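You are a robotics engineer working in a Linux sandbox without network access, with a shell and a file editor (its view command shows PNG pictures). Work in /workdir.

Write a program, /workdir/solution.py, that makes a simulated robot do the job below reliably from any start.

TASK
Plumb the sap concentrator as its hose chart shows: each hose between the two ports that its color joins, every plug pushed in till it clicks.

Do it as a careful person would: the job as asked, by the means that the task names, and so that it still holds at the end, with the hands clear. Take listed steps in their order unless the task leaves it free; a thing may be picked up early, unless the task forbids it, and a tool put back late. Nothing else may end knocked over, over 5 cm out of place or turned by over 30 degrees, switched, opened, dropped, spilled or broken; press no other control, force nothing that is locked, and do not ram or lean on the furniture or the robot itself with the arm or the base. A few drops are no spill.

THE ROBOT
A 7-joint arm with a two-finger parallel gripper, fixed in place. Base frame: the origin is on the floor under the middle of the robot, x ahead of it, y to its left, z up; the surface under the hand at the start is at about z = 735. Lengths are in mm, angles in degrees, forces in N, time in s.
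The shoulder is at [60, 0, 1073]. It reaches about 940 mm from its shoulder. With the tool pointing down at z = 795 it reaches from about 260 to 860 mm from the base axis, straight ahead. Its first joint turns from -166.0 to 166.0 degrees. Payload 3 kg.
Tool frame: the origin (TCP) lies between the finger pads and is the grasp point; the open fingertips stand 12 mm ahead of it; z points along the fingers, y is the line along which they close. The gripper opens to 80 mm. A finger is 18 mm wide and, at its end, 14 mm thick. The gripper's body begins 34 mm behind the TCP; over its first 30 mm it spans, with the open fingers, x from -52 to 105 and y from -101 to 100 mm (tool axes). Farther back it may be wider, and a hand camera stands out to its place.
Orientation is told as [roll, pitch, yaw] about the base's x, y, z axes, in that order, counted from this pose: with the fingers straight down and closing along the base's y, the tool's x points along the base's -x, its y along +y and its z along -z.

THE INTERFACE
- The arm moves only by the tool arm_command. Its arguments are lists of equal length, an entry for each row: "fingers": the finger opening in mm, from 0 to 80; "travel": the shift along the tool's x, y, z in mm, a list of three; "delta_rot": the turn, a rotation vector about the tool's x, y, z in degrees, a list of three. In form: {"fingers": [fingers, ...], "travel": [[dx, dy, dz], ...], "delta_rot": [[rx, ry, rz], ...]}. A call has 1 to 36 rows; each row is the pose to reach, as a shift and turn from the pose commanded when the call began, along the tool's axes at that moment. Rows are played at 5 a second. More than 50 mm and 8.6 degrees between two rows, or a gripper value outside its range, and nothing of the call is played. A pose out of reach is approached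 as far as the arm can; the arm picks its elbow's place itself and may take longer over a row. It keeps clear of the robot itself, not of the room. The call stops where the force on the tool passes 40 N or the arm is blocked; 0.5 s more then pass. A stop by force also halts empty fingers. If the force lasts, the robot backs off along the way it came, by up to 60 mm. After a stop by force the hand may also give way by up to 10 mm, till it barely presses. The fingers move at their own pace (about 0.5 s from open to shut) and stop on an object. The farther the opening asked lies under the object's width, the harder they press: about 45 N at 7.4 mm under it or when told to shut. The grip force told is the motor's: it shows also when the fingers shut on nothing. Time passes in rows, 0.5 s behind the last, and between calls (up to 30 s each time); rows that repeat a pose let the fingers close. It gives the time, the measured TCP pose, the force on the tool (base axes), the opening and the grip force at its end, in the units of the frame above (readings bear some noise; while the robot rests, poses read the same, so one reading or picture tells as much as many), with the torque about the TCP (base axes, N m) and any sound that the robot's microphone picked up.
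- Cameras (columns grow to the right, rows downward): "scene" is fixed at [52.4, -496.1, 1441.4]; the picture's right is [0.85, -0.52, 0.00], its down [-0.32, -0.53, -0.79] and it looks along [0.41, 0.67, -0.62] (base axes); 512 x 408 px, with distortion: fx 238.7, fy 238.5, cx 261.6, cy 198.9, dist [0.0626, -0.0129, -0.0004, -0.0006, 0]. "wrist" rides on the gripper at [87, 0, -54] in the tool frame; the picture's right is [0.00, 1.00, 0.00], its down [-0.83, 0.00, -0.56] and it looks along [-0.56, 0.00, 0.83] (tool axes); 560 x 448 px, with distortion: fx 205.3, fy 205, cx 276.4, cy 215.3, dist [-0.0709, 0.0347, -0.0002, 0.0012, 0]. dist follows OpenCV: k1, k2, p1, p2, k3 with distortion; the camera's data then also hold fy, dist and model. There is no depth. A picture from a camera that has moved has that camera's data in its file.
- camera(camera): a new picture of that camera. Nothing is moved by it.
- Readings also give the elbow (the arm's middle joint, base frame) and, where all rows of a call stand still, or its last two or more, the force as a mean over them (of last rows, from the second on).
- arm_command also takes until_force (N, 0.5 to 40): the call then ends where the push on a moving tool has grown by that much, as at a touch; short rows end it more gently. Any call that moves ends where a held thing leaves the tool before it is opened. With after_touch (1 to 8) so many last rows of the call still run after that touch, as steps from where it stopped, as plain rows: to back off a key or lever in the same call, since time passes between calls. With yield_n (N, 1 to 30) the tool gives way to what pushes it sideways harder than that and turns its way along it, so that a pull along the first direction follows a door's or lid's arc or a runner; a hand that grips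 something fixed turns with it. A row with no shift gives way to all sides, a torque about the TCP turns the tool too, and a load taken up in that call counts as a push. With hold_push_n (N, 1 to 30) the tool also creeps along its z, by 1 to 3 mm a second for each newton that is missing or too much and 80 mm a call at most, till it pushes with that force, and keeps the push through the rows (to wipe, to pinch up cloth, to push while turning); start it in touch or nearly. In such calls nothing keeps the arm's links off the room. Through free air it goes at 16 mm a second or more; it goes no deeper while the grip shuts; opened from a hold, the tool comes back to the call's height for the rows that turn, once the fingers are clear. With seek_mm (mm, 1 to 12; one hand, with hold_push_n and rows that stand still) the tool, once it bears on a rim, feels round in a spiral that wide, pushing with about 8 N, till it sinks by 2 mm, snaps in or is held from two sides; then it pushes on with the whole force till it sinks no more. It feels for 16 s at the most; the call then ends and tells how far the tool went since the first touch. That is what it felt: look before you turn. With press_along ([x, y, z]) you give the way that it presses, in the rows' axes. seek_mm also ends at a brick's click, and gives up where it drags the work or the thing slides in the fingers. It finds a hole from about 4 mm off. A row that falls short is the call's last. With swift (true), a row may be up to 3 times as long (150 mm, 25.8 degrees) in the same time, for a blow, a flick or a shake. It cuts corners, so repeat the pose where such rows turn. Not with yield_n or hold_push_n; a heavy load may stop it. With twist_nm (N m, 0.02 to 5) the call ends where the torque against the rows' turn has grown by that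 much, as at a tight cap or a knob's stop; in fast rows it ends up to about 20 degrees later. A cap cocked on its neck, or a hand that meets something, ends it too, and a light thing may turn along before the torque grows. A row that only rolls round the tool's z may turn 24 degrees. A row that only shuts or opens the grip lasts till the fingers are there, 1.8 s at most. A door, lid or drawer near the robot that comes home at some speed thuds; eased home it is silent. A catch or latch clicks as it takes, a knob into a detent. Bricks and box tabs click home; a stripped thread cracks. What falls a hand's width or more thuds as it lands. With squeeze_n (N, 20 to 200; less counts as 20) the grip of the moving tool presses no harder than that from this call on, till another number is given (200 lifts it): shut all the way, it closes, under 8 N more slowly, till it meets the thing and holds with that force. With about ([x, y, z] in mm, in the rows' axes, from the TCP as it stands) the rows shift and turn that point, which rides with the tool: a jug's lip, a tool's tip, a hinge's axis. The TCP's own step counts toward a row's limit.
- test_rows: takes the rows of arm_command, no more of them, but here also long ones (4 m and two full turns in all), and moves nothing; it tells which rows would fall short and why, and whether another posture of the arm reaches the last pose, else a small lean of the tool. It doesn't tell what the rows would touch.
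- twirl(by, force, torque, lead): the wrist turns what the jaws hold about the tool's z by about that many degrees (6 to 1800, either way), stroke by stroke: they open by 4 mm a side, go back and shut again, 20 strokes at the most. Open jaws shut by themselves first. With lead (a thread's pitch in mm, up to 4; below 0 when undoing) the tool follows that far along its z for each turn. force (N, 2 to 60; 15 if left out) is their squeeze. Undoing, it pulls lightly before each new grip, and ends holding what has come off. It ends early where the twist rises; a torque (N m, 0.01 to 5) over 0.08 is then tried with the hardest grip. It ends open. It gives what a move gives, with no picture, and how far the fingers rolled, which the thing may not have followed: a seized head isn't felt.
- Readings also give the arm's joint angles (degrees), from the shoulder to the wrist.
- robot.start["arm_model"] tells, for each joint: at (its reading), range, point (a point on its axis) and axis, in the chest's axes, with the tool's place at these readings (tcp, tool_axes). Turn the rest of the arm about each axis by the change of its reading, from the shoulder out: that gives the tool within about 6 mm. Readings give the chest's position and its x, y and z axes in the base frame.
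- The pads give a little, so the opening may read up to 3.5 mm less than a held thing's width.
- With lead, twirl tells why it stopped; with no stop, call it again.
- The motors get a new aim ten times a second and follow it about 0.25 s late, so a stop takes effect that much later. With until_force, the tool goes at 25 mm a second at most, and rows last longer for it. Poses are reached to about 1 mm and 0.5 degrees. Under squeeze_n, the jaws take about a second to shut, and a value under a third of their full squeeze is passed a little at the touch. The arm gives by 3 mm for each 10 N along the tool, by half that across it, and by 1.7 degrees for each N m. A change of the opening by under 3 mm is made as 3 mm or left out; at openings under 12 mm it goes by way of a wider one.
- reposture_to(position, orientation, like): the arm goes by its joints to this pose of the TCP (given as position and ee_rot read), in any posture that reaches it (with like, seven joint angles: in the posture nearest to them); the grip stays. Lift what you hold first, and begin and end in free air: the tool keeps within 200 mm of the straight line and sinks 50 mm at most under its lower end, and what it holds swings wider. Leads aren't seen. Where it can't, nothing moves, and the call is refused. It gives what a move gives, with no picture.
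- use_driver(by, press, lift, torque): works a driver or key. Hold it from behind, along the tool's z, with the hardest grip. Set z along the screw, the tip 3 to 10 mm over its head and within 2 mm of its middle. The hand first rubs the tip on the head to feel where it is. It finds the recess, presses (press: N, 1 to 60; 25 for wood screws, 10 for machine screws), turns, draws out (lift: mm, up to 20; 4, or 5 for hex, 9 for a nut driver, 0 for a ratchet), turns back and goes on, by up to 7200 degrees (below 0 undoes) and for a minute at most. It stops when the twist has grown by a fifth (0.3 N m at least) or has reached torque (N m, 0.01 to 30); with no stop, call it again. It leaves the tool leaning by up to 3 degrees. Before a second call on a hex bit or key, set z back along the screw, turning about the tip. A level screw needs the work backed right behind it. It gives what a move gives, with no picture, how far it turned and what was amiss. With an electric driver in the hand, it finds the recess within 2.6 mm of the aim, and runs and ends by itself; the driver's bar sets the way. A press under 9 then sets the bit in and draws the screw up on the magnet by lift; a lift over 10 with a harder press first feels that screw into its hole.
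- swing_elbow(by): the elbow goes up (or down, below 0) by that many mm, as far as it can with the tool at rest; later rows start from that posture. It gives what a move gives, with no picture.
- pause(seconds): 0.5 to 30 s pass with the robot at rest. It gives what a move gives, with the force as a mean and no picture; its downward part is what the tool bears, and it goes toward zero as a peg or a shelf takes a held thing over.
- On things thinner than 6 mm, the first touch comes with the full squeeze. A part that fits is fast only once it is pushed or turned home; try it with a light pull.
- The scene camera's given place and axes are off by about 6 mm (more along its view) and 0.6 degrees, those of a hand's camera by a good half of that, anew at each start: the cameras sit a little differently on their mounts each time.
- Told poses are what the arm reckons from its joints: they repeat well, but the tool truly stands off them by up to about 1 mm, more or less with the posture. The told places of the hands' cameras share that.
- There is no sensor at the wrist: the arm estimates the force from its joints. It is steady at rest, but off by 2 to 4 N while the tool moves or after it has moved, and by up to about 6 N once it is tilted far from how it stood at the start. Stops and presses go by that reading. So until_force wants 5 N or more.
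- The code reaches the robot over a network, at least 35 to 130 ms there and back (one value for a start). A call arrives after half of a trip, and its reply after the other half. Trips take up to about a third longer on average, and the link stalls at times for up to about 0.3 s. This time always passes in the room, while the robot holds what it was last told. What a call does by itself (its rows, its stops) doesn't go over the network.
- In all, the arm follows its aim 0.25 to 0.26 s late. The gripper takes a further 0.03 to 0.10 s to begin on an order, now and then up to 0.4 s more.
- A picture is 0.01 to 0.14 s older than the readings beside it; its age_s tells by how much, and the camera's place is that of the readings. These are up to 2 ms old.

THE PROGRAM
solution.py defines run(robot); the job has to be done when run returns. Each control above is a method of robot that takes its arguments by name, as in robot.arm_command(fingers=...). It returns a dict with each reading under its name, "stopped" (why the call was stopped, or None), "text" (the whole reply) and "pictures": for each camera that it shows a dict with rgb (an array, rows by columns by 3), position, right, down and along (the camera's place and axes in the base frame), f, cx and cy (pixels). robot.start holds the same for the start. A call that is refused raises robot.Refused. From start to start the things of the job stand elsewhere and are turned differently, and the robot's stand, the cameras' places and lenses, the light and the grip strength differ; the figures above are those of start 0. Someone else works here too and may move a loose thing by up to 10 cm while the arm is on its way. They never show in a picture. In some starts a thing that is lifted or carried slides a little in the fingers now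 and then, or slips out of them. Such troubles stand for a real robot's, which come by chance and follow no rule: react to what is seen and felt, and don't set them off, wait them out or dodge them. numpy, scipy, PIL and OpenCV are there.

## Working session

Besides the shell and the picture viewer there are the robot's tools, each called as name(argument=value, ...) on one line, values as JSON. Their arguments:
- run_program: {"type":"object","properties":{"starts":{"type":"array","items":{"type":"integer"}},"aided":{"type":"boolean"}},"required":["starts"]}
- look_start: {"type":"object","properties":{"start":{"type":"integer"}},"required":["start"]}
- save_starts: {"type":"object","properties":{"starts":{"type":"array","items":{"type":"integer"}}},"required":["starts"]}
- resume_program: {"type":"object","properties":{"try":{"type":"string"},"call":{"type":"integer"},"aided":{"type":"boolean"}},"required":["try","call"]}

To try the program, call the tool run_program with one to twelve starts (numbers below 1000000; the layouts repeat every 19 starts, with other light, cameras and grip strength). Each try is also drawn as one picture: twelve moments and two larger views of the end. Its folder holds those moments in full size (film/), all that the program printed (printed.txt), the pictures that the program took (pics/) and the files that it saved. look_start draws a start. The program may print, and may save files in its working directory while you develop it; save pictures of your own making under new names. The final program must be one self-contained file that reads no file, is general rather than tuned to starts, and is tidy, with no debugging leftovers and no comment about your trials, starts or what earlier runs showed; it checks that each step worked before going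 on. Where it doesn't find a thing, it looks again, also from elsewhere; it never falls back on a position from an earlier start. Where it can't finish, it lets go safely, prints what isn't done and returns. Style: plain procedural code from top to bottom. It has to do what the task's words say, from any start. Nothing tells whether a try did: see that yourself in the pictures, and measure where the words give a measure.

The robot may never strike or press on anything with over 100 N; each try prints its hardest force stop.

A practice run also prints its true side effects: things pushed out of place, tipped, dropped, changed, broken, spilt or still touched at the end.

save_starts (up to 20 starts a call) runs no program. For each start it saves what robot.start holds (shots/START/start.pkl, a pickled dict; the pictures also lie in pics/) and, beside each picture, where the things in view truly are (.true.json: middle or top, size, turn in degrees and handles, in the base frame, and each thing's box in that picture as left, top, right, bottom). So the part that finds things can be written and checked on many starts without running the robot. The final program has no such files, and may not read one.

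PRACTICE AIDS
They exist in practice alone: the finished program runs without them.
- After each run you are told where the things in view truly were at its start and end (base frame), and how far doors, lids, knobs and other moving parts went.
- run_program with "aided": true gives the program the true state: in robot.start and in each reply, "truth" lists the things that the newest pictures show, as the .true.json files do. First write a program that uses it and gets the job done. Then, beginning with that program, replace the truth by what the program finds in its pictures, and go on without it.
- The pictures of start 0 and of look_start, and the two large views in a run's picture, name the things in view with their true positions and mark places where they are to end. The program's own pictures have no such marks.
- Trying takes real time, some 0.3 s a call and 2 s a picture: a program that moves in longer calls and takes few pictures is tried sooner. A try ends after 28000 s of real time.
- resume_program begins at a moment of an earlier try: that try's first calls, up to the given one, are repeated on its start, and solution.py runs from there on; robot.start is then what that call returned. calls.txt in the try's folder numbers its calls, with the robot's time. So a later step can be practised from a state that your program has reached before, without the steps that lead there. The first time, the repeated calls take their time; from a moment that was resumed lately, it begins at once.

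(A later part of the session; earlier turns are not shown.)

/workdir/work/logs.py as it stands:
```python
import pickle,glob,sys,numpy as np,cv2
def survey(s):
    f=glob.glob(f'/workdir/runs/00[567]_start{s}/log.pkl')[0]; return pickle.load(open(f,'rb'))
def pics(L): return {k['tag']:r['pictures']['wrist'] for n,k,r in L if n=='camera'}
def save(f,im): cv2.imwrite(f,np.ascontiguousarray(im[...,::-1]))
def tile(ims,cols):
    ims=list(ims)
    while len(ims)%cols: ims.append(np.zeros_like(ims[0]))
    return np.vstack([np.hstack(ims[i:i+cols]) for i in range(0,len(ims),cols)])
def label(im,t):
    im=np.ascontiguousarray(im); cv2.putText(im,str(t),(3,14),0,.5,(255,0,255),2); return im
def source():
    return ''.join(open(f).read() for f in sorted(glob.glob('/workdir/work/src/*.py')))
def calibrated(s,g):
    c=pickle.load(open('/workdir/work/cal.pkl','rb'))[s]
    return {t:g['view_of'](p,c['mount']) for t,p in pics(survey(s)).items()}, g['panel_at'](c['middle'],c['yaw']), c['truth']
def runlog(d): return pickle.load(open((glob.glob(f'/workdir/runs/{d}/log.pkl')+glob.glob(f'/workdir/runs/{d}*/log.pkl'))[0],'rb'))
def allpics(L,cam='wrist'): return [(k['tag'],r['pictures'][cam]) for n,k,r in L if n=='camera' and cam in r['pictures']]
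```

```bash
cd /workdir/work/src; cat 70_loose.py 80_job.py; cat ../dev.py ../debug.py
```

```text
# ---------------------------------------------------------------- plugs that lie about

def box_of_places(job, middle, half_u, half_v, step):
    levels = np.arange(4 - PANEL_HEIGHT, 30, step)
    return np.vstack([plane_grid(at_height(job, middle, level), job.panel.u, job.panel.v, half_u, half_v, step) for level in levels])


def within_bounds(job, place, level):
    """The nearest place at that height where the hand stays clear of what stands around the work area."""
    u, v = in_panel_frame(job, place)
    return on_panel(job.panel, np.clip(u, -430, 430), np.clip(v, -120, 165), level)


def examine(job, colour, place):
    """The pose of a loose plug near a place, from three close pictures, or None."""
    views = []
    for u, v in ((-60, 65), (60, 65), (0, -5)):
        travel(job, within_bounds(job, place + u * job.panel.u + v * job.panel.v, TRAVEL_HEIGHT), square_to_panel(job), 80)
        views.append(look(job))
    plug = search_plug(views, colour, box_of_places(job, place, 50, 50, 2.5), standing_plugs(job))
    return plug if plug and plug.score > 0.27 else None


def find_loose(job, colour, near):
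    """Look all round a place for plugs that stand in no hole, and measure one after the other."""
    views = []
    for u, v in ((-170, 100), (-170, -30), (0, -30), (170, -30), (170, 100), (0, 100)):
        u = np.clip(u + in_panel_frame(job, near)[0], -340, 340)
        travel(job, on_panel(job.panel, u, v, 170), square_to_panel(job, pitch=12), 80)
        views.append(look(job))
    grid = box_of_places(job, on_panel(job.panel, 0, 15, 0), 500, 215, 4.0)
    for place in likely_places(views, colour, grid, standing_plugs(job), 45, 4):
        plug = examine(job, colour, place)
        job.note(f"loose {colour} {desc(job, plug)}", True)
        if plug:
            yield plug


def standing_plugs(job):
    return [plug.foot for plug in job.standing] + [job.panel.ports[port] for port in job.connected]


def headroom(job, points):
    """How far the lowest of some points stays above the table and the things on it."""
    u, v = in_panel_frame(job, points)
    along, across = (points - job.rest.middle) @ job.rest.u, (points - job.rest.middle) @ job.rest.v
    u = np.abs(u)
    tops = [20 * ((u > 347) & (u < 373) & (v > -37)), 20 * ((u < 373) & (v > -37) & (v < -11)),
            26 * ((u < 373) & (v > 205)), 250 * ((u < 373) & (v > 245)), 26 * ((u < 298) & (v > -71) & (v < 22)),
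            26 * ((np.abs(along) < REST_SIZE[0] / 2 + 4) & (np.abs(across) < REST_SIZE[1] / 2 + 3))]
    tops += [57 * (np.linalg.norm((points - foot)[:, :2], axis=1) < 15) for foot in standing_plugs(job)]
    return (points[:, 2] - (job.panel.middle[2] - PANEL_HEIGHT) - np.max(tops, 0)).min()


def hand_points(opening):
    """The underside of the open fingers, the gripper's body and its camera, in the tool frame."""
    x, y = np.eye(3)[:2]
    faces = [plane_grid(np.array([0, side * (opening / 2 + 7), 12]), x, y, 9, 7, 2.3) for side in (-1, 1)]
    faces += [plane_grid(np.array([0, side * (opening / 2 + 11), -8]), x, y, 10, 10, 5) for side in (-1, 1)]
    faces += [plane_grid(np.array([0, 0, -34]), x, y, 52, 101, 6.5), plane_grid(np.array([79, 0, -34]), x, y, 26, 45, 6.5)]
    return np.vstack([face.reshape(-1, 3) for face in faces])


def hand_fits(job, place, axes, opening=OPENING, margin=0.5):
    return abs(wrist_angle(place, axes)) < WRIST_LIMIT and headroom(job, place + hand_points(opening) @ axes.T) > margin


def pinches(job, plug):
    """Tool poses that have room to take a loose plug by two flats, the most promising first.

    Beside the barb the fingers take the whole body; on other flats they pinch the end above the barb.
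    `slant` is how far the pin will point off the fingers, toward the camera.
    """
    options = []
    for yaw, pitch, roll in product(range(0, 360, 6), (0, 12, -12, 24, -24), (0, 7, -7, 14, -14)):
        axes = tool_axes(yaw, pitch, roll)
        flat = 45 * round(bearing(axes[:, 1] @ plug.axes) / 45)
        normal = plug.axes @ heading(flat)
        held = axes.T @ turn(np.degrees(np.cross(normal, axes[:, 1]))) @ plug.axes
        misfit = np.degrees(np.arccos(min(normal @ axes[:, 1], 1.0)))
        slant = np.degrees(np.arctan2(-held[0, 2], -held[2, 2]))
        if misfit < 20 and abs(slant) < 100 and all(axes[:, 0] @ failed[:, 0] < 0.9 for failed in job.failed_pinches):
            cost = 1.5 * misfit + 0.4 * abs(slant) + 0.2 * abs(pitch) + 0.8 * abs(roll) + 15 * bool(flat % 180)
            options.append((cost, axes, held, slant, flat % 180 == 0))
    for cost, axes, held, slant, deep in sorted(options, key=lambda option: option[0])[:80]:
        along = GRIP_HEIGHT if deep else 24.0
        for depth in np.arange(0.0 if deep else 5.5, 8.1, 1.25):
            pivot = np.array([0.0 if deep else 4.0 * np.clip(slant / 45, -1, 1), 0.0, depth])
            place = plug.foot + along * plug.axes[:, 2] - axes @ pivot
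            if hand_fits(job, place, axes):
                yield SimpleNamespace(cost=cost + depth, place=place, axes=axes, slant=slant, pivot=pivot, along=along,
                                      barb=turn([0, -slant, 0]) @ held[:, 1], aside=5.0 * (not deep) * plug.axes[:, 2] * [1, 1, 0])
                break


def pivot_pose(job, pinch, wall, part, gap=0.0):
    """The tool's pose partway through righting a plug: its tip stays on a wall while its top swings over it."""
    u, v, inward = wall
    inward, side = heading(job.panel.yaw + inward), np.sign(pinch.slant)
    lean = np.clip(abs(pinch.slant) - 50, 0, 20 if side > 0 else 30)
    tilt = np.radians((abs(pinch.slant) - lean + 3) * max(1 - part / 0.7, 0) - 3)
    axes = turn(lean * min(1, 2 - 2 * part) * np.cross(UP, inward)) @ tool_axes(bearing(-side * inward))
    tip = on_panel(job.panel, u, v, 13 - PANEL_HEIGHT) - (PLUG_PIN[2] + gap) * inward
    return tip + (pinch.along - PLUG_PIN[1][2]) * (np.cos(tilt) * UP - np.sin(tilt) * inward) - axes @ pinch.pivot, axes


def hose_in_the_way(job, hole, barb):
    """How much a hose that leaves a hole in this direction would cover other ports or plugs yet to be taken."""
    others = np.vstack([job.panel.ports] + [plug.foot for plug in job.standing]) - hole
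    others = others[np.linalg.norm(others, axis=1) > 10]
    course = np.array([reach * unit(barb + bend * job.panel.v) for reach, bend in zip(range(15, 125, 5), np.linspace(0, 0.4, 22))])
    return 4 * np.maximum(28 - np.linalg.norm(others[:, None] - course, axis=2).min(1), 0).sum()


def port_pose(job, port, barb, start):
    """The tool's axes over a port that point the barb the usual way, as far as hoses and wrist allow, after their drawback."""
    options = []
    for off in range(-180, 180, 4):
        axes = tool_axes(job.panel.yaw + BARB_BEARING + off - bearing(TOOL_DOWN @ barb))
        if abs(wrist_angle(port, axes)) < WRIST_LIMIT:
            twist = abs(yaw_change(start, (port, axes)))
            options.append((0.3 * abs(off) + 0.1 * twist + max(twist - 110, 0) + hose_in_the_way(job, port, axes @ barb), axes))
    return min(options, key=lambda option: option[0])


def plan_righting(job, plug, port, partner):
    """The best pinch for a loose plug, with the wall to right it on if it needs that. Both are None if no pinch has room."""
    plans = []
    for pinch in pinches(job, plug):
        start = pinch.place, pinch.axes
        cost, pinch.at_port = port_pose(job, port, pinch.barb, start)
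        if abs(pinch.slant) <= 12:
            plans.append((pinch.cost + cost, pinch, None))
            continue
        for wall in WALLS:
            place, axes = pivot_pose(job, pinch, wall, 0.0)
            twist = max(abs(yaw_change(start, (place, axes))), abs(yaw_change((place, axes), (port, pinch.at_port))))
            span = np.linalg.norm(place + 60 * axes @ pinch.barb - partner - 35 * job.panel.v)
            strain = 0.2 * twist + max(twist - 110, 0) + 0.5 * max(span - 140, 0) + 0.1 * np.linalg.norm(place - pinch.place)
            plans.append((pinch.cost + cost + strain + 20, pinch, wall))
    for cost, pinch, wall in sorted(plans, key=lambda plan: plan[0]):
        if wall is None or all(hand_fits(job, *pivot_pose(job, pinch, wall, part), 18, 3) for part in (0.0, 0.4, 1.0)):
            job.note(f"plan {cost:.0f} pinch {pinch.cost:.0f} slant {pinch.slant:.0f} {pinch.pivot} {pinch.along} wall {wall}", True)
            return pinch, wall
    return None, None


def pivot_upright(job, pinch, wall):
    """Turn a pinched plug pin down in the fingers by pushing its tip against a wall."""
    place, axes = pivot_pose(job, pinch, wall, 0.0, gap=10)
    if travel(job, at_height(job, place, TRAVEL_HEIGHT), axes) and holds_plug(job) and move(job, place, step=15, within=1, until_force=12):
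        follow(job, [pivot_pose(job, pinch, wall, part) for part in np.r_[np.linspace(0, 1, 24), 1]], until_force=25)
        move(job, *pivot_pose(job, pinch, wall, 1.0, gap=10))
    rise(job)


def pinched_at(pinch, slant):
    """How a pinched plug sits in the fingers when its pin slants that much."""
    axes = turn([0, slant, 0]) @ np.column_stack([np.cross(pinch.barb, -UP), pinch.barb, -UP])
    return SimpleNamespace(foot=pinch.pivot - pinch.along * axes[:, 2], axes=axes)


def pick_loose(job, colour, pinch, wall):
    """Take up a loose plug and bring it upright. Returns how it sits in the fingers, or None."""
    travel(job, at_height(job, pinch.place, TRAVEL_HEIGHT), pinch.axes, OPENING)
    if not grip(job, pinch.place, pinch.axes, pinch.aside):
        job.note("pinch failed", True)
        job.failed_pinches.append(pinch.axes)
        let_go(job)
        return None
    if wall is None:
        return pinched_at(pinch, pinch.slant)
    pivot_upright(job, pinch, wall)
    view = look(job)
    upright, *slanted = (plug_in_hand(job, view, colour, pinched_at(pinch, slant)).score for slant in (0, 40, -40, 65, -65, 90, -90))
    job.note(f"upright {upright:.2f} {np.round(slanted, 2)}", upright < max(slanted))
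    if holds_plug(job) and upright > max(slanted) - 0.075:
        return pinched_at(pinch, 0)
    put_down(job)
    return None


def plan_landing(job, holes, reach, barb):
    """The hole and the tool's axes for a held plug with which its hose's loose end, at `reach`, lies on the panel."""
    options = []
    for hole, yaw in product(holes, range(0, 360, 6)):
        axes = tool_axes(yaw)
        if abs(wrist_angle(hole, axes)) < WRIST_LIMIT:
            landing = hole + axes @ reach
            u, v = in_panel_frame(job, landing)
            crowding = sum(max(60 - np.linalg.norm(landing - foot), 0) for foot in standing_plugs(job))
            cost = (0.04 * ((v - LANDING_V) ** 2 + max(abs(u) - 245, 0) ** 2) + crowding + hose_in_the_way(job, hole, axes @ barb)
                    + 0.2 * abs(yaw_change((job.at, job.axes), (hole, axes))) + 20 * (hole is not holes[0]))
            options.append((cost, hole, axes))
    return min(options, key=lambda option: option[0])[1:]


def lay_on_panel(job, colour, hole, loose):
    """Lift a hose by the plug in a hole and set that down again so that the loose end comes to lie on the panel."""
    hold = pick(job, colour, hole)
    if hold is None:
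        return
    job.connected.discard(port_at(job, hole))
    reach, barb = job.axes.T @ (0.93 * (loose.foot - hole) * [1, 1, 0]), hold.axes[:, 1]
    travel(job, at_height(job, hole, 300), job.aim_axes)
    hole, axes = plan_landing(job, [hole] + [job.panel.ports[port] for port in open_ports(job, colour)], reach, barb)
    job.note(f"lay {uvh(job, hole)} barb {wrap(bearing(axes @ barb) - job.panel.yaw):.0f} -> {uvh(job, hole + axes @ reach)}")
    hanging = axes @ (55 * unit(reach) + 55 * barb)
    for level in (300, 170):
        travel(job, at_height(job, hole + axes @ reach - hanging, level), axes)
    if not plug_in(job, colour, hold, hole, axes):
        put_down(job)


# ---------------------------------------------------------------- the job

def find_panel(job):
    """Find the port row and calibrate the hand camera on it. Returns the pictures taken, or None."""
    views, ruled_out = [view_of(picture) for picture in job.robot.start["pictures"].values()], []
    for side in (200, -200, 0, 0):
        job.panel = guess_panel(views, ruled_out)
        ruled_out.append(job.panel)
        repose(job, *LOOKOUTS[0])
        row = find_port_row(look(job), job.panel)
        if row is None:
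            repose(job, side, -40, 330, 0, 10)
            views = [look(job), view_of(job.robot.camera(camera="scene")["pictures"]["scene"])]
            row = find_port_row(views[0], job.panel)
        if row:
            job.panel = row
            pictures = tour(job)
            if calibrate(job, pictures):
                job.gains = white_balance([view_of(picture, job.mount) for picture in pictures], job.panel)
                return pictures
            ruled_out.pop()
    return None


def tour(job):
    pictures = []
    rise(job)
    for u, v, level, yaw, pitch in LOOKOUTS:
        travel(job, on_panel(job.panel, u, v, level), square_to_panel(job, yaw, pitch), 80)
        pictures.append(look(job).picture)
    return pictures


def find_wiring(job):
    wiring = None
    for pose in CHART_VIEWS:
        repose(job, *pose)
        wiring = read_chart(look(job), job.panel)
        if wiring:
            break
    repose(job, *LOOKOUTS[0])
    return wiring


def take_stock(job, pictures):
    """Note where the rest is, which plugs stand in it and which ports are empty."""
    views = [view_of(picture, job.mount, job.gains) for picture in pictures]
    job.rest = find_rest(views, job.panel) or job.rest
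    job.standing = plugs_in_rest(views, job.rest) if job.rest else []
    job.empty = empty_ports(views, job.panel)
    job.connected -= set(job.empty)
    job.note("stock " + "".join(p.colour[0] for p in job.standing) + f" {job.empty}")


def open_ports(job, colour):
    return [port for port in job.wiring[colour] if port not in job.connected]


def next_move(job, plugs, ports):
    """The standing plug to take next and its port: hoses don't cross themselves and are stretched least."""
    if len(ports) == 1:
        return max(plugs, key=lambda plug: plug.score).foot, ports[0]
    left, *_, right = sorted((plug.foot for plug in plugs), key=lambda foot: foot @ job.panel.u)
    if np.linalg.norm(right - job.panel.ports[ports[0]]) < np.linalg.norm(left - job.panel.ports[ports[1]]):
        return left, ports[0]
    return right, ports[1]


def connect_standing(job, colour, hole, port):
    """Bring a plug from a hole into a port, or else put it back. Returns whether it clicked."""
    hold = pick(job, colour, hole)
    if hold is None:
        return False
    taken = job.aim_axes
    _, axes = port_pose(job, job.panel.ports[port], hold.axes[:, 1], (job.at, taken))
    if not plug_in(job, colour, hold, job.panel.ports[port], axes):
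        job.snagged = holds_plug(job)
        if not (job.snagged and plug_in(job, colour, hold, hole, taken)):
            put_down(job)
    return port in job.connected


def connect_loose(job, colour, partner):
    """Bring a plug that stands in no hole into a port. `partner` is the hole with the hose's other plug, if there is one."""
    ports = job.panel.ports[open_ports(job, colour)]
    anchor = ports[0] if partner is None else partner
    for plug in find_loose(job, colour, anchor):
        port = min(ports, key=lambda port: np.linalg.norm(port - plug.foot))
        pinch, wall = plan_righting(job, plug, port, anchor)
        if pinch:
            hold = pick_loose(job, colour, pinch, wall)
            if hold and not plug_in(job, colour, hold, port, pinch.at_port @ turn([0, 0 if wall else -pinch.slant, 0])):
                put_down(job)
            return
        if partner is not None:
            lay_on_panel(job, colour, partner, plug)
            break
    job.failed_pinches.clear()


def connect(job, colour):
    """Bring one more plug of a colour into its port. After anything unusual, look everything over anew."""
    ports = open_ports(job, colour)
    standing = [plug for plug in job.standing if plug.colour == colour]
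    if len(standing) >= len(ports):
        if connect_standing(job, colour, *next_move(job, standing, ports)):
            return
    elif not any(connect_standing(job, colour, job.panel.ports[port], port) for port in ports if port not in job.empty):
        holes = [plug.foot for plug in standing] + [job.panel.ports[port] for port in job.wiring[colour] if port not in ports]
        connect_loose(job, colour, holes[0] if holes else None)
    take_stock(job, tour(job))


def plumb(job):
    """Do the job. Returns what isn't done, or None."""
    pictures = find_panel(job)
    if pictures is None:
        return "the port panel wasn't found"
    take_stock(job, pictures)
    if job.rest is None:
        take_stock(job, tour(job))
    job.wiring = find_wiring(job)
    job.note(f"{job.wiring and sum(job.wiring.values(), [])}", str(job.wiring and sum(job.wiring.values(), [])) != "[0, 2, 1, 3, 4, 6, 5, 8, 7, 9]")
    if job.rest is None or job.wiring is None:
        return "the hose rest wasn't found" if job.wiring else "the chart couldn't be read"
    # A hose with a loose plug goes last, as it may come to lie in loops over other ports.
    order = sorted(COLOURS, key=lambda colour: sum(plug.colour == colour for plug in job.standing) < 2)
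    for _ in range(3):
        for colour in order:
            for _ in range(6):
                if open_ports(job, colour):
                    connect(job, colour)
        take_stock(job, tour(job))
        left = [colour for colour in COLOURS if open_ports(job, colour)]
        if not left:
            return None
    return "these hoses aren't plugged in at both ends: " + ", ".join(left)


def run(robot):
    job = SimpleNamespace(robot=robot, mount=np.zeros(6), gains=np.ones(3), fingers=80.0, clicked=False, panel=None, rest=None,
                          standing=[], empty=[], connected=set(), failed_pinches=[], snagged=False)
    dev(job)
    take_reading(job, robot.start)
    reset_aim(job)
    undone = plumb(job)
    travel(job, on_panel(job.panel, 0, 30, 240), square_to_panel(job, 0, 20), 80)
    print(f"Not done: {undone}." if undone else "All ten plugs have clicked into their ports.")

# ---- development notes
def extra(r):
    return ' '.join(l for l in r['text'].split('\n') if not l.startswith(('clock','position','ee_rot','wrist_force','moment','width','finger_f','joint','elbow','chest')))
def uvh(job,p):
    d=np.array(p)-job.panel.middle; return np.round([d@job.panel.u,d@job.panel.v,d[2]],1)
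def brief(job):
    r=job.reply
    return f"t={r['clock']} uvh={uvh(job,job.at)} w={r['width']} F={r['wrist_force']} {r['stopped'] or ''} {extra(r)}"[:260]
def true_near(job,c,p):
    T=[t for t in job.robot.log[-1][2].get('truth',[]) if t['name']==c+' hose plug']
    return min(T,key=lambda t:np.linalg.norm(t['centre']-p)) if T else None
def show(job,name=None):
    T=job.robot.camera(camera='scene').get('truth',[])+job.robot.camera(camera='wrist').get('truth',[]); out=[]
    for t in T:
        if 'plug' in t['name'] and (name is None or name in t['name']) and not any(t['centre']==o['centre'] for o in out):
            out.append(t); print('   ',t['name'][:-10],uvh(job,t['centre']).round(),'tilt',t['tilt'],'yaw',round(wrap(t['yaw']-job.panel.yaw)))
    return out
def desc(job,p):
    if p is None: return 'None'
    P=job.panel
    return f"s{p.score:.2f} uvh {uvh(job,p.foot+p.axes@[0,4.5,5]).round()} tilt {np.degrees(np.arccos(p.axes[2,2])):.0f} top {wrap(bearing(p.axes[:,2])-P.yaw):.0f} barb {wrap(bearing(p.axes[:,1])-P.yaw):.0f} el {np.degrees(np.arcsin(p.axes[2,1])):.0f}"
def dev(job):
    f=open('notes.txt','w')
    def note(t,loud=False):
        n=len(job.robot.log)-1
        job.robot.tag=t.split(' s0')[0][:20]
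        if getattr(job,'panel',None): job.robot.log[0][1].update(mount=job.mount,gains=job.gains,middle=job.panel.middle,yaw=job.panel.yaw)
        print(n,t,brief(job),file=f,flush=True)
        if loud: print(n,t,brief(job)[:90] if job.reply['stopped'] else '')
    def note_held(c,h,foot):
        t=true_near(job,c,job.at); tf=job.axes.T@(t['centre']-job.at)-h.axes@[0,4.5,5]-foot if t else np.zeros(3)
        note(f"held s{h.score:.2f} {np.round(h.foot-foot,1)} p{np.degrees(np.arcsin(h.axes[0,2])):.0f} true {np.round(tf)} t{t and t['tilt']}",np.abs(tf).max()>4.6 or bool(t and t['tilt']>6))
    def dbg():
        job.robot.tag='dbg'; r=job.reply; look(job); T=[t for t in job.robot.log[-1][2].get('truth',[]) if 'plug' in t['name']]
        t=min(T,key=lambda t:np.linalg.norm(t['centre']-job.at)) if T else dict(tilt=None,centre=job.at)
        print('  ',len(job.robot.log)-1,uvh(job,job.at).round(),r['width'],r['wrist_force'],(r['stopped'] or '')[18:50],'tilt',t['tilt'],np.round(job.axes.T@(t['centre']-job.at)))
    job.note,job.note_held,job.dbg=note,note_held,dbg
def resumed(robot,run):
    import pickle,glob
    c=pickle.load(open(glob.glob(f'/workdir/runs/{run}/log.pkl')[0],'rb'))[0][1]
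    job=SimpleNamespace(robot=robot,mount=c['mount'],gains=c.get('gains',np.ones(3)),panel=panel_at(c['middle'],c['yaw']),fingers=0.0,rest=None,standing=[],connected=set(),clicked=False,empty=[],failed_pinches=[],snagged=False)
    dev(job); job.wiring=dict(white=[0,2],yellow=[1,3],green=[4,6],blue=[5,8],red=[7,9])
    if 'position' not in robot.start: robot.start=robot.pause(seconds=0.5)
    take_reading(job,robot.start); reset_aim(job); job.fingers=0.0 if job.reply['finger_force']>10 else float(round(job.reply['width']))
    return job
def begin(robot):
    job = SimpleNamespace(robot=robot, mount=np.zeros(6), gains=np.ones(3), fingers=80.0, rest=None, standing=[], connected=set(),clicked=False,empty=[],failed_pinches=[],snagged=False)
    dev(job); take_reading(job, robot.start); reset_aim(job)
    take_stock(job, find_panel(job)); job.wiring=dict(white=[0,2],yellow=[1,3],green=[4,6],blue=[5,8],red=[7,9])
    return job

# ---- development wrapper
import pickle as _pickle, traceback as _tb
class _Proxy:
    def __init__(s, r):
        s._r = r; s.start = r.start; s.Refused = r.Refused; s.log = [('start', {}, r.start)]; s.tag = ''
    def __getattr__(s, n):
        f = getattr(s._r, n)
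        def g(**k):
            r = f(**k)
            s.log.append((n, dict(k, tag=s.tag), r)); return r
        return g
_run = run
def run(robot):
    p = _Proxy(robot)
    try:
        _run(p)
    except Exception:
        print(_tb.format_exc())
    finally:
        _pickle.dump(p.log, open('log.pkl', 'wb'))
```

```bash
cd /workdir; ls runs | tail -30; cut -c1-200 runs/028_start33/notes.txt | tail -60
```

```text
018_start5
019_start1
019_start14
019_start2
019_start4
020_start14
020_start2
020_start4
020_start5
021_start33
021_start34
021_start35
021_start36
021_start37
021_start38
021_start39
021_start40
021_start41
021_start42
021_start43
021_start44
026_start44
027_start44
028_start33
028_start37
028_start39
028_start42
028_start44
028_start49
029_start42
80 above 0.45 1.00 t=124.9 uvh=[ 35.3 138.8  94.1] w=30.6 F=[-1.2, -0.9, -1.8]  
82 pick green s0.59 yaw 45 h0 t=127.2 uvh=[33.6 61.  79.3] w=30.6 F=[0.7, -0.4, -0.2]  
90 held s0.54 [-0.3  0.5 -0. ] p-0 true [-0. -0. -0.] t2 t=141.4 uvh=[84.4 -0.4 84.1] w=16.6 F=[-0.3, -0.7, 1.0]  
97 port 6 True d20.1 t=154.1 uvh=[85.8  0.3 20.5] w=16.6 F=[-0.8, -0.6, 3.0] stopped in row 2: it sank and bears again, or is held from two sides; the commanded pose is now the measured one mean force
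102 above 0.82 1.00 t=159.8 uvh=[163.  138.7  94.6] w=30.6 F=[0.2, -1.5, -0.2]  
104 pick blue s0.73 yaw -3 h0 t=161.1 uvh=[160.7  60.9  80.5] w=30.6 F=[0.6, 2.1, -1.6]  
111 held s0.56 [ 0.3  0.8 -0. ] p1 true [-1. -0. -0.] t0 t=174.0 uvh=[2.012e+02 1.000e-01 8.470e+01] w=16.6 F=[1.0, -0.2, -0.8]  
115 port 8 True d20.0 t=182.8 uvh=[202.4   0.   21.1] w=16.6 F=[-1.4, 0.2, 1.1] stopped in row 2: it sank and bears again, or is held from two sides; the commanded pose is now the measured one mean fo
120 above 0.83 1.00 t=188.6 uvh=[ 90.6 139.7  94.6] w=30.6 F=[0.0, 0.0, 0.1]  
122 pick blue s0.63 yaw -21 h-0 t=190.1 uvh=[85.4 60.8 79.7] w=30.6 F=[1.4, -1.3, 1.2]  
130 held s0.66 [16.2  0.9 -0. ] p-3 true [12. -0.  6.] t16 t=204.6 uvh=[30.8  0.3 85.6] w=15.9 F=[1.5, -1.4, -0.2]  
137 port 5 True d17.6 t=229.9 uvh=[27.4  6.6 24. ] w=16.0 F=[1.5, -1.6, 31.9]  heard: snap
143 above 0.74 1.00 t=237.3 uvh=[290.5 139.4  94.6] w=30.9 F=[-0.3, 1.2, -0.4]  
145 pick red s0.70 yaw -3 h-0 t=238.6 uvh=[287.2  61.5  80. ] w=30.9 F=[1.4, 0.3, 3.3]  
154 held s0.25 [12.8  1.7 -0. ] p3 true [-2.  0. 17.] t1 t=253.5 uvh=[ 2.636e+02 -1.000e-01  8.520e+01] w=15.3 F=[2.5, 1.0, -0.4]  
156 missed t=256.0 uvh=[262.5  12.2  57.8] w=15.3 F=[1.8, -0.7, -0.3] stopped in row 2: the force on the tool changed by as much as was asked; the commanded pose now lies on the row's line, as far alo
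158 held s0.54 [-1.6  1.4 -0. ] p-2 true [-2. -0. -0.] t2 t=257.8 uvh=[262.4  11.7  84.8] w=15.3 F=[-0.4, 1.0, -3.1]  
164 port 9 True d5.5 t=285.6 uvh=[262.2  -1.8  35.6] w=15.3 F=[1.7, -3.1, 29.9]  heard: snap
170 above 0.74 1.00 t=292.4 uvh=[218.7 137.8  94.5] w=31.5 F=[1.3, -0.7, 1.3]  
172 pick red s0.57 yaw 6 h0 t=293.9 uvh=[212.5  59.8  79.6] w=31.5 F=[0.1, -0.9, 0.4]  
179 held s0.50 [-0.6  1.  -0.1] p6 true [-2.  0.  0.] t2 t=307.8 uvh=[138.7   0.6  84.3] w=16.6 F=[-0.4, -0.3, -1.8]  
185 port 7 True d20.2 t=317.6 uvh=[140.4  -0.5  20.4] w=16.6 F=[0.0, 1.5, 5.8] stopped in row 2: it sank and bears again, or is held from two sides; the commanded pose is now the measured one mean for
206 loose white s0.42 uvh [-333.   35.  -18.] tilt 92 top 65 barb -25 el -2 t=339.0 uvh=[-343.9   17.4   85.1] w=80.0 F=[2.0, 1.5, 0.6]  
208 above 0.88 1.00 t=343.8 uvh=[-220.3  137.8   94.5] w=31.3 F=[-0.7, 0.1, 0.0]  
210 pick white s0.76 yaw 18 h-0 t=345.3 uvh=[-227.    61.2   79.9] w=31.3 F=[0.7, -1.1, -0.5]  
218 lay [-147.   -0.    0.] barb 105 -> [-257.9  -24.2    0.6] t=360.6 uvh=[-223.7   57.2  153.7] w=15.9 F=[1.0, -0.9, -1.5] stopped in row 3: the force on the tool changed by as much as was asked; th
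222 held s0.43 [ 9.1  0.7 -0. ] p-2 true [13. -1.  4.] t51 t=380.5 uvh=[-146.7   -0.5   84.2] w=15.9 F=[-0.9, -1.2, 2.3]  
230 port 2 False d15.1 t=415.6 uvh=[-151.3   27.    25.8] w=15.9 F=[1.8, -1.6, 2.7] stopped in row 6: the force on the tool passed its limit at 43 N (the readings are from after the stop); the command
246 stock  [0] t=433.4 uvh=[-309.6   80.1  160.3] w=79.4 F=[-0.4, -2.8, -1.1]  stops so far: 1, the hardest at 43 N
248 above 0.70 1.00 t=436.7 uvh=[-146.1   75.6   95. ] w=30.7 F=[0.6, 0.4, 0.6]  stops so far: 1, the hardest at 43 N
250 pick white s0.58 yaw -51 h15 t=439.0 uvh=[-145.3    3.6   79.9] w=30.7 F=[0.1, -1.0, -0.1]  stops so far: 1, the hardest at 43 N
255 pick failed t=446.1 uvh=[-147.2    5.8   41.6] w=23.5 F=[1.7, -3.4, 11.9]  mean force: [1.71, -2.74, 10.83] stops so far: 1, the hardest at 43 N
277 loose white s0.50 uvh [-252.  -48.    6.] tilt 89 top 38 barb 127 el -49 t=467.1 uvh=[-259.4  -62.3   85.3] w=80.0 F=[0.7, -0.8, 0.0]  stops so far: 1, the hardest at 43 N
277 plan 186 pinch 66 slant 77 [4.  0.  5.5] 24.0 wall (-369, 50, 0) t=467.1 uvh=[-259.4  -62.3   85.3] w=80.0 F=[0.7, -0.8, 0.0]  stops so far: 1, the hardest at 43 N
290 upright 0.47 [0.37 0.36 0.36 0.39 0.37 0.32] t=506.4 uvh=[-383.5   49.9   85.3] w=15.7 F=[3.3, -0.2, -2.2]  stops so far: 1, the hardest at 43 N
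292 held s0.42 [ 0.   0.8 -0. ] p2 true [ 5. -7.  2.] t1 t=512.9 uvh=[-262.8    0.4   84.5] w=15.7 F=[-1.2, 2.0, -0.2]  stops so far: 1, the hardest at 43 N
296 port 0 True d19.9 t=529.4 uvh=[-262.3    2.9   29.6] w=15.9 F=[1.0, -1.1, 29.9]  heard: snap stops so far: 1, the hardest at 43 N
314 stock  [2] t=549.4 uvh=[-310.5   78.9  160.2] w=79.4 F=[-1.1, 0.1, -0.6]  stops so far: 1, the hardest at 43 N
338 stock  [2] t=573.9 uvh=[-310.2   79.2  159.6] w=79.4 F=[0.0, -0.4, -0.1]  stops so far: 1, the hardest at 43 N
362 stock  [2] t=598.1 uvh=[-310.6   78.9  159.9] w=79.4 F=[1.2, -3.2, -0.9]  stops so far: 1, the hardest at 43 N
386 stock  [2] t=622.8 uvh=[-310.3   79.4  159.7] w=79.4 F=[-1.4, -2.8, -1.7]  stops so far: 1, the hardest at 43 N
410 stock  [2] t=647.7 uvh=[-310.6   78.7  159.8] w=79.4 F=[1.0, -1.1, -0.7]  stops so far: 1, the hardest at 43 N
422 stock  [2] t=662.7 uvh=[-310.1   78.9  159.9] w=79.4 F=[0.4, -1.6, -1.1]  stops so far: 1, the hardest at 43 N
446 stock  [2] t=687.3 uvh=[-310.    78.9  159. ] w=79.4 F=[1.7, -1.0, -1.5]  stops so far: 1, the hardest at 43 N
470 stock  [2] t=711.5 uvh=[-310.    78.6  159.2] w=79.4 F=[0.6, -1.5, 0.1]  stops so far: 1, the hardest at 43 N
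494 stock  [2] t=737.4 uvh=[-310.    78.4  159.4] w=79.4 F=[1.2, -0.7, 0.9]  stops so far: 1, the hardest at 43 N
519 stock  [2] t=762.8 uvh=[-309.9   80.   160.4] w=79.4 F=[1.2, -0.9, 1.0]  stops so far: 1, the hardest at 43 N
543 stock w [2] t=787.0 uvh=[-310.1   79.9  160.5] w=79.4 F=[2.1, -2.4, -0.1]  stops so far: 1, the hardest at 43 N
545 above 0.36 1.00 t=790.1 uvh=[-334.9  137.8   95.6] w=30.7 F=[-1.3, 0.2, 1.2]  stops so far: 1, the hardest at 43 N
547 pick white s0.25 yaw 18 h0 t=791.6 uvh=[-340.2   62.3   80.3] w=30.7 F=[1.4, -0.2, -0.5]  stops so far: 1, the hardest at 43 N
552 pick failed t=799.1 uvh=[-341.    63.2   20.7] w=0.0 F=[0.9, -1.2, 0.7]  mean force: [0.81, -1.14, 0.63] stops so far: 1, the hardest at 43 N
567 stock  [2] t=816.5 uvh=[-310.1   79.7  160.5] w=79.7 F=[1.1, -0.5, -0.8]  stops so far: 1, the hardest at 43 N
579 stock  [2] t=832.7 uvh=[-309.8   79.1  160.7] w=79.7 F=[-0.3, -2.1, -1.0]  stops so far: 1, the hardest at 43 N
604 stock  [2] t=861.1 uvh=[-309.5   80.8  159.5] w=79.7 F=[0.5, -2.2, -1.1]  stops so far: 1, the hardest at 43 N
628 stock  [2] t=887.5 uvh=[-309.6   81.1  159.2] w=79.7 F=[1.4, -2.3, 0.0]  stops so far: 1, the hardest at 43 N
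652 stock  [2] t=913.9 uvh=[-310.4   81.1  159.6] w=79.7 F=[0.1, -3.6, -1.5]  stops so far: 1, the hardest at 43 N
676 stock  [2] t=941.4 uvh=[-309.4   80.2  159.6] w=79.7 F=[0.2, 0.7, -1.2]  stops so far: 1, the hardest at 43 N
700 stock  [2] t=967.5 uvh=[-310.6   80.4  159.7] w=79.7 F=[1.6, -1.1, 0.0]  stops so far: 1, the hardest at 43 N
724 stock  [2] t=993.9 uvh=[-310.1   80.4  159. ] w=79.7 F=[0.6, -3.0, -0.1]  stops so far: 1, the hardest at 43 N
736 stock  [2] t=1008.9 uvh=[-309.8   79.9  159.1] w=79.7 F=[1.8, -2.3, 0.4]  stops so far: 1, the hardest at 43 N
```

```bash
cd /workdir; cat work/e12.py; cat work/e10.py; cat work/ed.py; cat work/track.py; cat work/shots.py; cat work/calls.py
```

```text
def pivot_upright(job, pinch, wall):
    job.dbg(); rise(job); job.dbg()
    place, axes = pivot_pose(job, pinch, wall, 0.0, gap=10)
    if travel(job, at_height(job, place, TRAVEL_HEIGHT), axes) and holds_plug(job) and not job.dbg() and move(job, place, step=15, within=1, until_force=12):
        job.dbg()
        parts=np.r_[np.linspace(0, 1, 24), 1]
        for k in range(0,25,3):
            follow(job, [pivot_pose(job, pinch, wall, part) for part in parts[k:k+3]], until_force=25); job.dbg()
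        move(job, *pivot_pose(job, pinch, wall, 1.0, gap=10)); job.dbg()
    rise(job)

def run(robot):
    job = resumed(robot,'028_start42'); job.connected=set(range(1,10))
    take_stock(job, tour(job))
    plug=examine(job,'white',on_panel(job.panel,-255,-36,11)); print(desc(job,plug)); job.dbg()
    pinch,wall=plan_righting(job,plug,job.panel.ports[0],job.panel.ports[2])
    print(pinch.axes.round(2), pinch.barb.round(2))
    pick_loose(job,'white',pinch,wall)
def run(robot):
    job=begin(robot); P=job.panel
    c=[c for c in COLOURS if sum(p.colour==c for p in job.standing)==1][0]
    for _ in range(6):
        if open_ports(job,c): connect(job,c)
    travel(job,on_panel(P,np.sign(job.wiring[c][0]-3)*280,100,140),square_to_panel(job),80); job.note(f'end {job.connected}',True); look(job)
def sub(f,a,b,n=1):
    f='/workdir/work/src/'+f; s=open(f).read(); assert s.count(a)>=1,(f,a); open(f,'w').write(s.replace(a,b) if n==0 else s.replace(a,b,n))
def cut(f,a,b,new):
    f='/workdir/work/src/'+f; s=open(f).read(); i=s.index(a); j=s.index(b,i) if b else len(s); open(f,'w').write(s[:i]+new+s[j:])
import sys; sys.path.insert(0,'/workdir/work')
from logs import *
exec(source())
# track.py RUN name a b : true places of things in each picture
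L=runlog(sys.argv[1]); c=L[0][1]; P=panel_at(c['middle'],c['yaw']); a,b=int(sys.argv[3]),int(sys.argv[4])
f=lambda p: np.round([(np.array(p)-P.middle)@P.u,(np.array(p)-P.middle)@P.v,p[2]-P.middle[2]]).astype(int).tolist()
for i,(n,k,r) in enumerate(L):
    if 'position' in r: at=r
    if not a<=i<=b: continue
    if n=='camera': print(i,f(at['position']),round(wrap(at['ee_rot'][2]-P.yaw-90)),at['wrist_force'],[(t['name'][:6],f(t['centre']),t['tilt'],round(wrap(t['yaw']-P.yaw))) for t in r.get('truth',[]) if any(x in t['name'] for x in sys.argv[2].split(','))])
import sys,re; sys.path.insert(0,'/workdir/work')
from logs import *
# run a b cols scale [crop]
L=runlog(sys.argv[1]); a,b=int(sys.argv[2]),int(sys.argv[3]); cols=int(sys.argv[4]); sc=float(sys.argv[5]); cr=list(map(int,sys.argv[6:10])) or [0,340,60,500]
ims=[]
for i,(n,k,r) in enumerate(L):
    if n=='camera' and a<=i<=b:
        p=r['pictures'][k['camera']]['rgb']; c=np.zeros((448,560,3),np.uint8); c[:p.shape[0],:p.shape[1]]=p
        ims.append(label(cv2.resize(c[cr[0]:cr[1],cr[2]:cr[3]],None,fx=sc,fy=sc,interpolation=cv2.INTER_CUBIC if sc>=1 else cv2.INTER_AREA),i))
print(len(ims)); save('/workdir/work/g.png',tile(ims[:60],cols))
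import sys,re; sys.path.insert(0,'/workdir/work')
from logs import *
L=runlog(sys.argv[1]); a,b=int(sys.argv[2]),int(sys.argv[3])
skip=('clock','position','ee_rot','wrist_force','moment','width','finger_f','joint','elbow','chest','stopped in','stops so','mean force')
for i,(n,k,r) in enumerate(L):
    if not a<=i<=b: continue
    if n=='camera': print(i,'cam',k['tag']); continue
    if 'position' not in r: print(i,n,r.get('text','')[:150]); continue
    o={q:w for q,w in k.items() if q not in('fingers','travel','delta_rot','tag','position','orientation','like')}
    ex=' '.join(l for l in r['text'].split('\n') if not l.startswith(skip))
    print(i,(len(k['fingers']),k['fingers'][-1],np.round(k['travel'][-1],1).tolist()) if n=='arm_command' else n,o or '',r['position'],r['ee_rot'],'w',r['width'],r['finger_force'],'F',r['wrist_force'],(r['stopped'] or '')[:70],ex[:130])
```

```bash
cd /workdir/work; python3 track.py 028_start33 white 230 345 | cut -c1-200; python3 shots.py 028_start33 296 336 4 0.8 0 300 40 520
```

```text
17Traceback (most recent call last):
  File "/workdir/work/track.py", line 10, in <module>
    if n=='camera': print(i,f(at['position']),round(wrap(at['ee_rot'][2]-P.yaw-90)),at['wrist_force'],[(t['name'][:6],f(t['centre']),t['tilt'],round(wrap(t['yaw']-P.yaw))) for t in r.get('truth',[]) if any(x in t['name'] for x in sys.argv[2].split(','))])
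                                                                                                                                     ~^^^^^^^^
KeyError: 'tilt'
```

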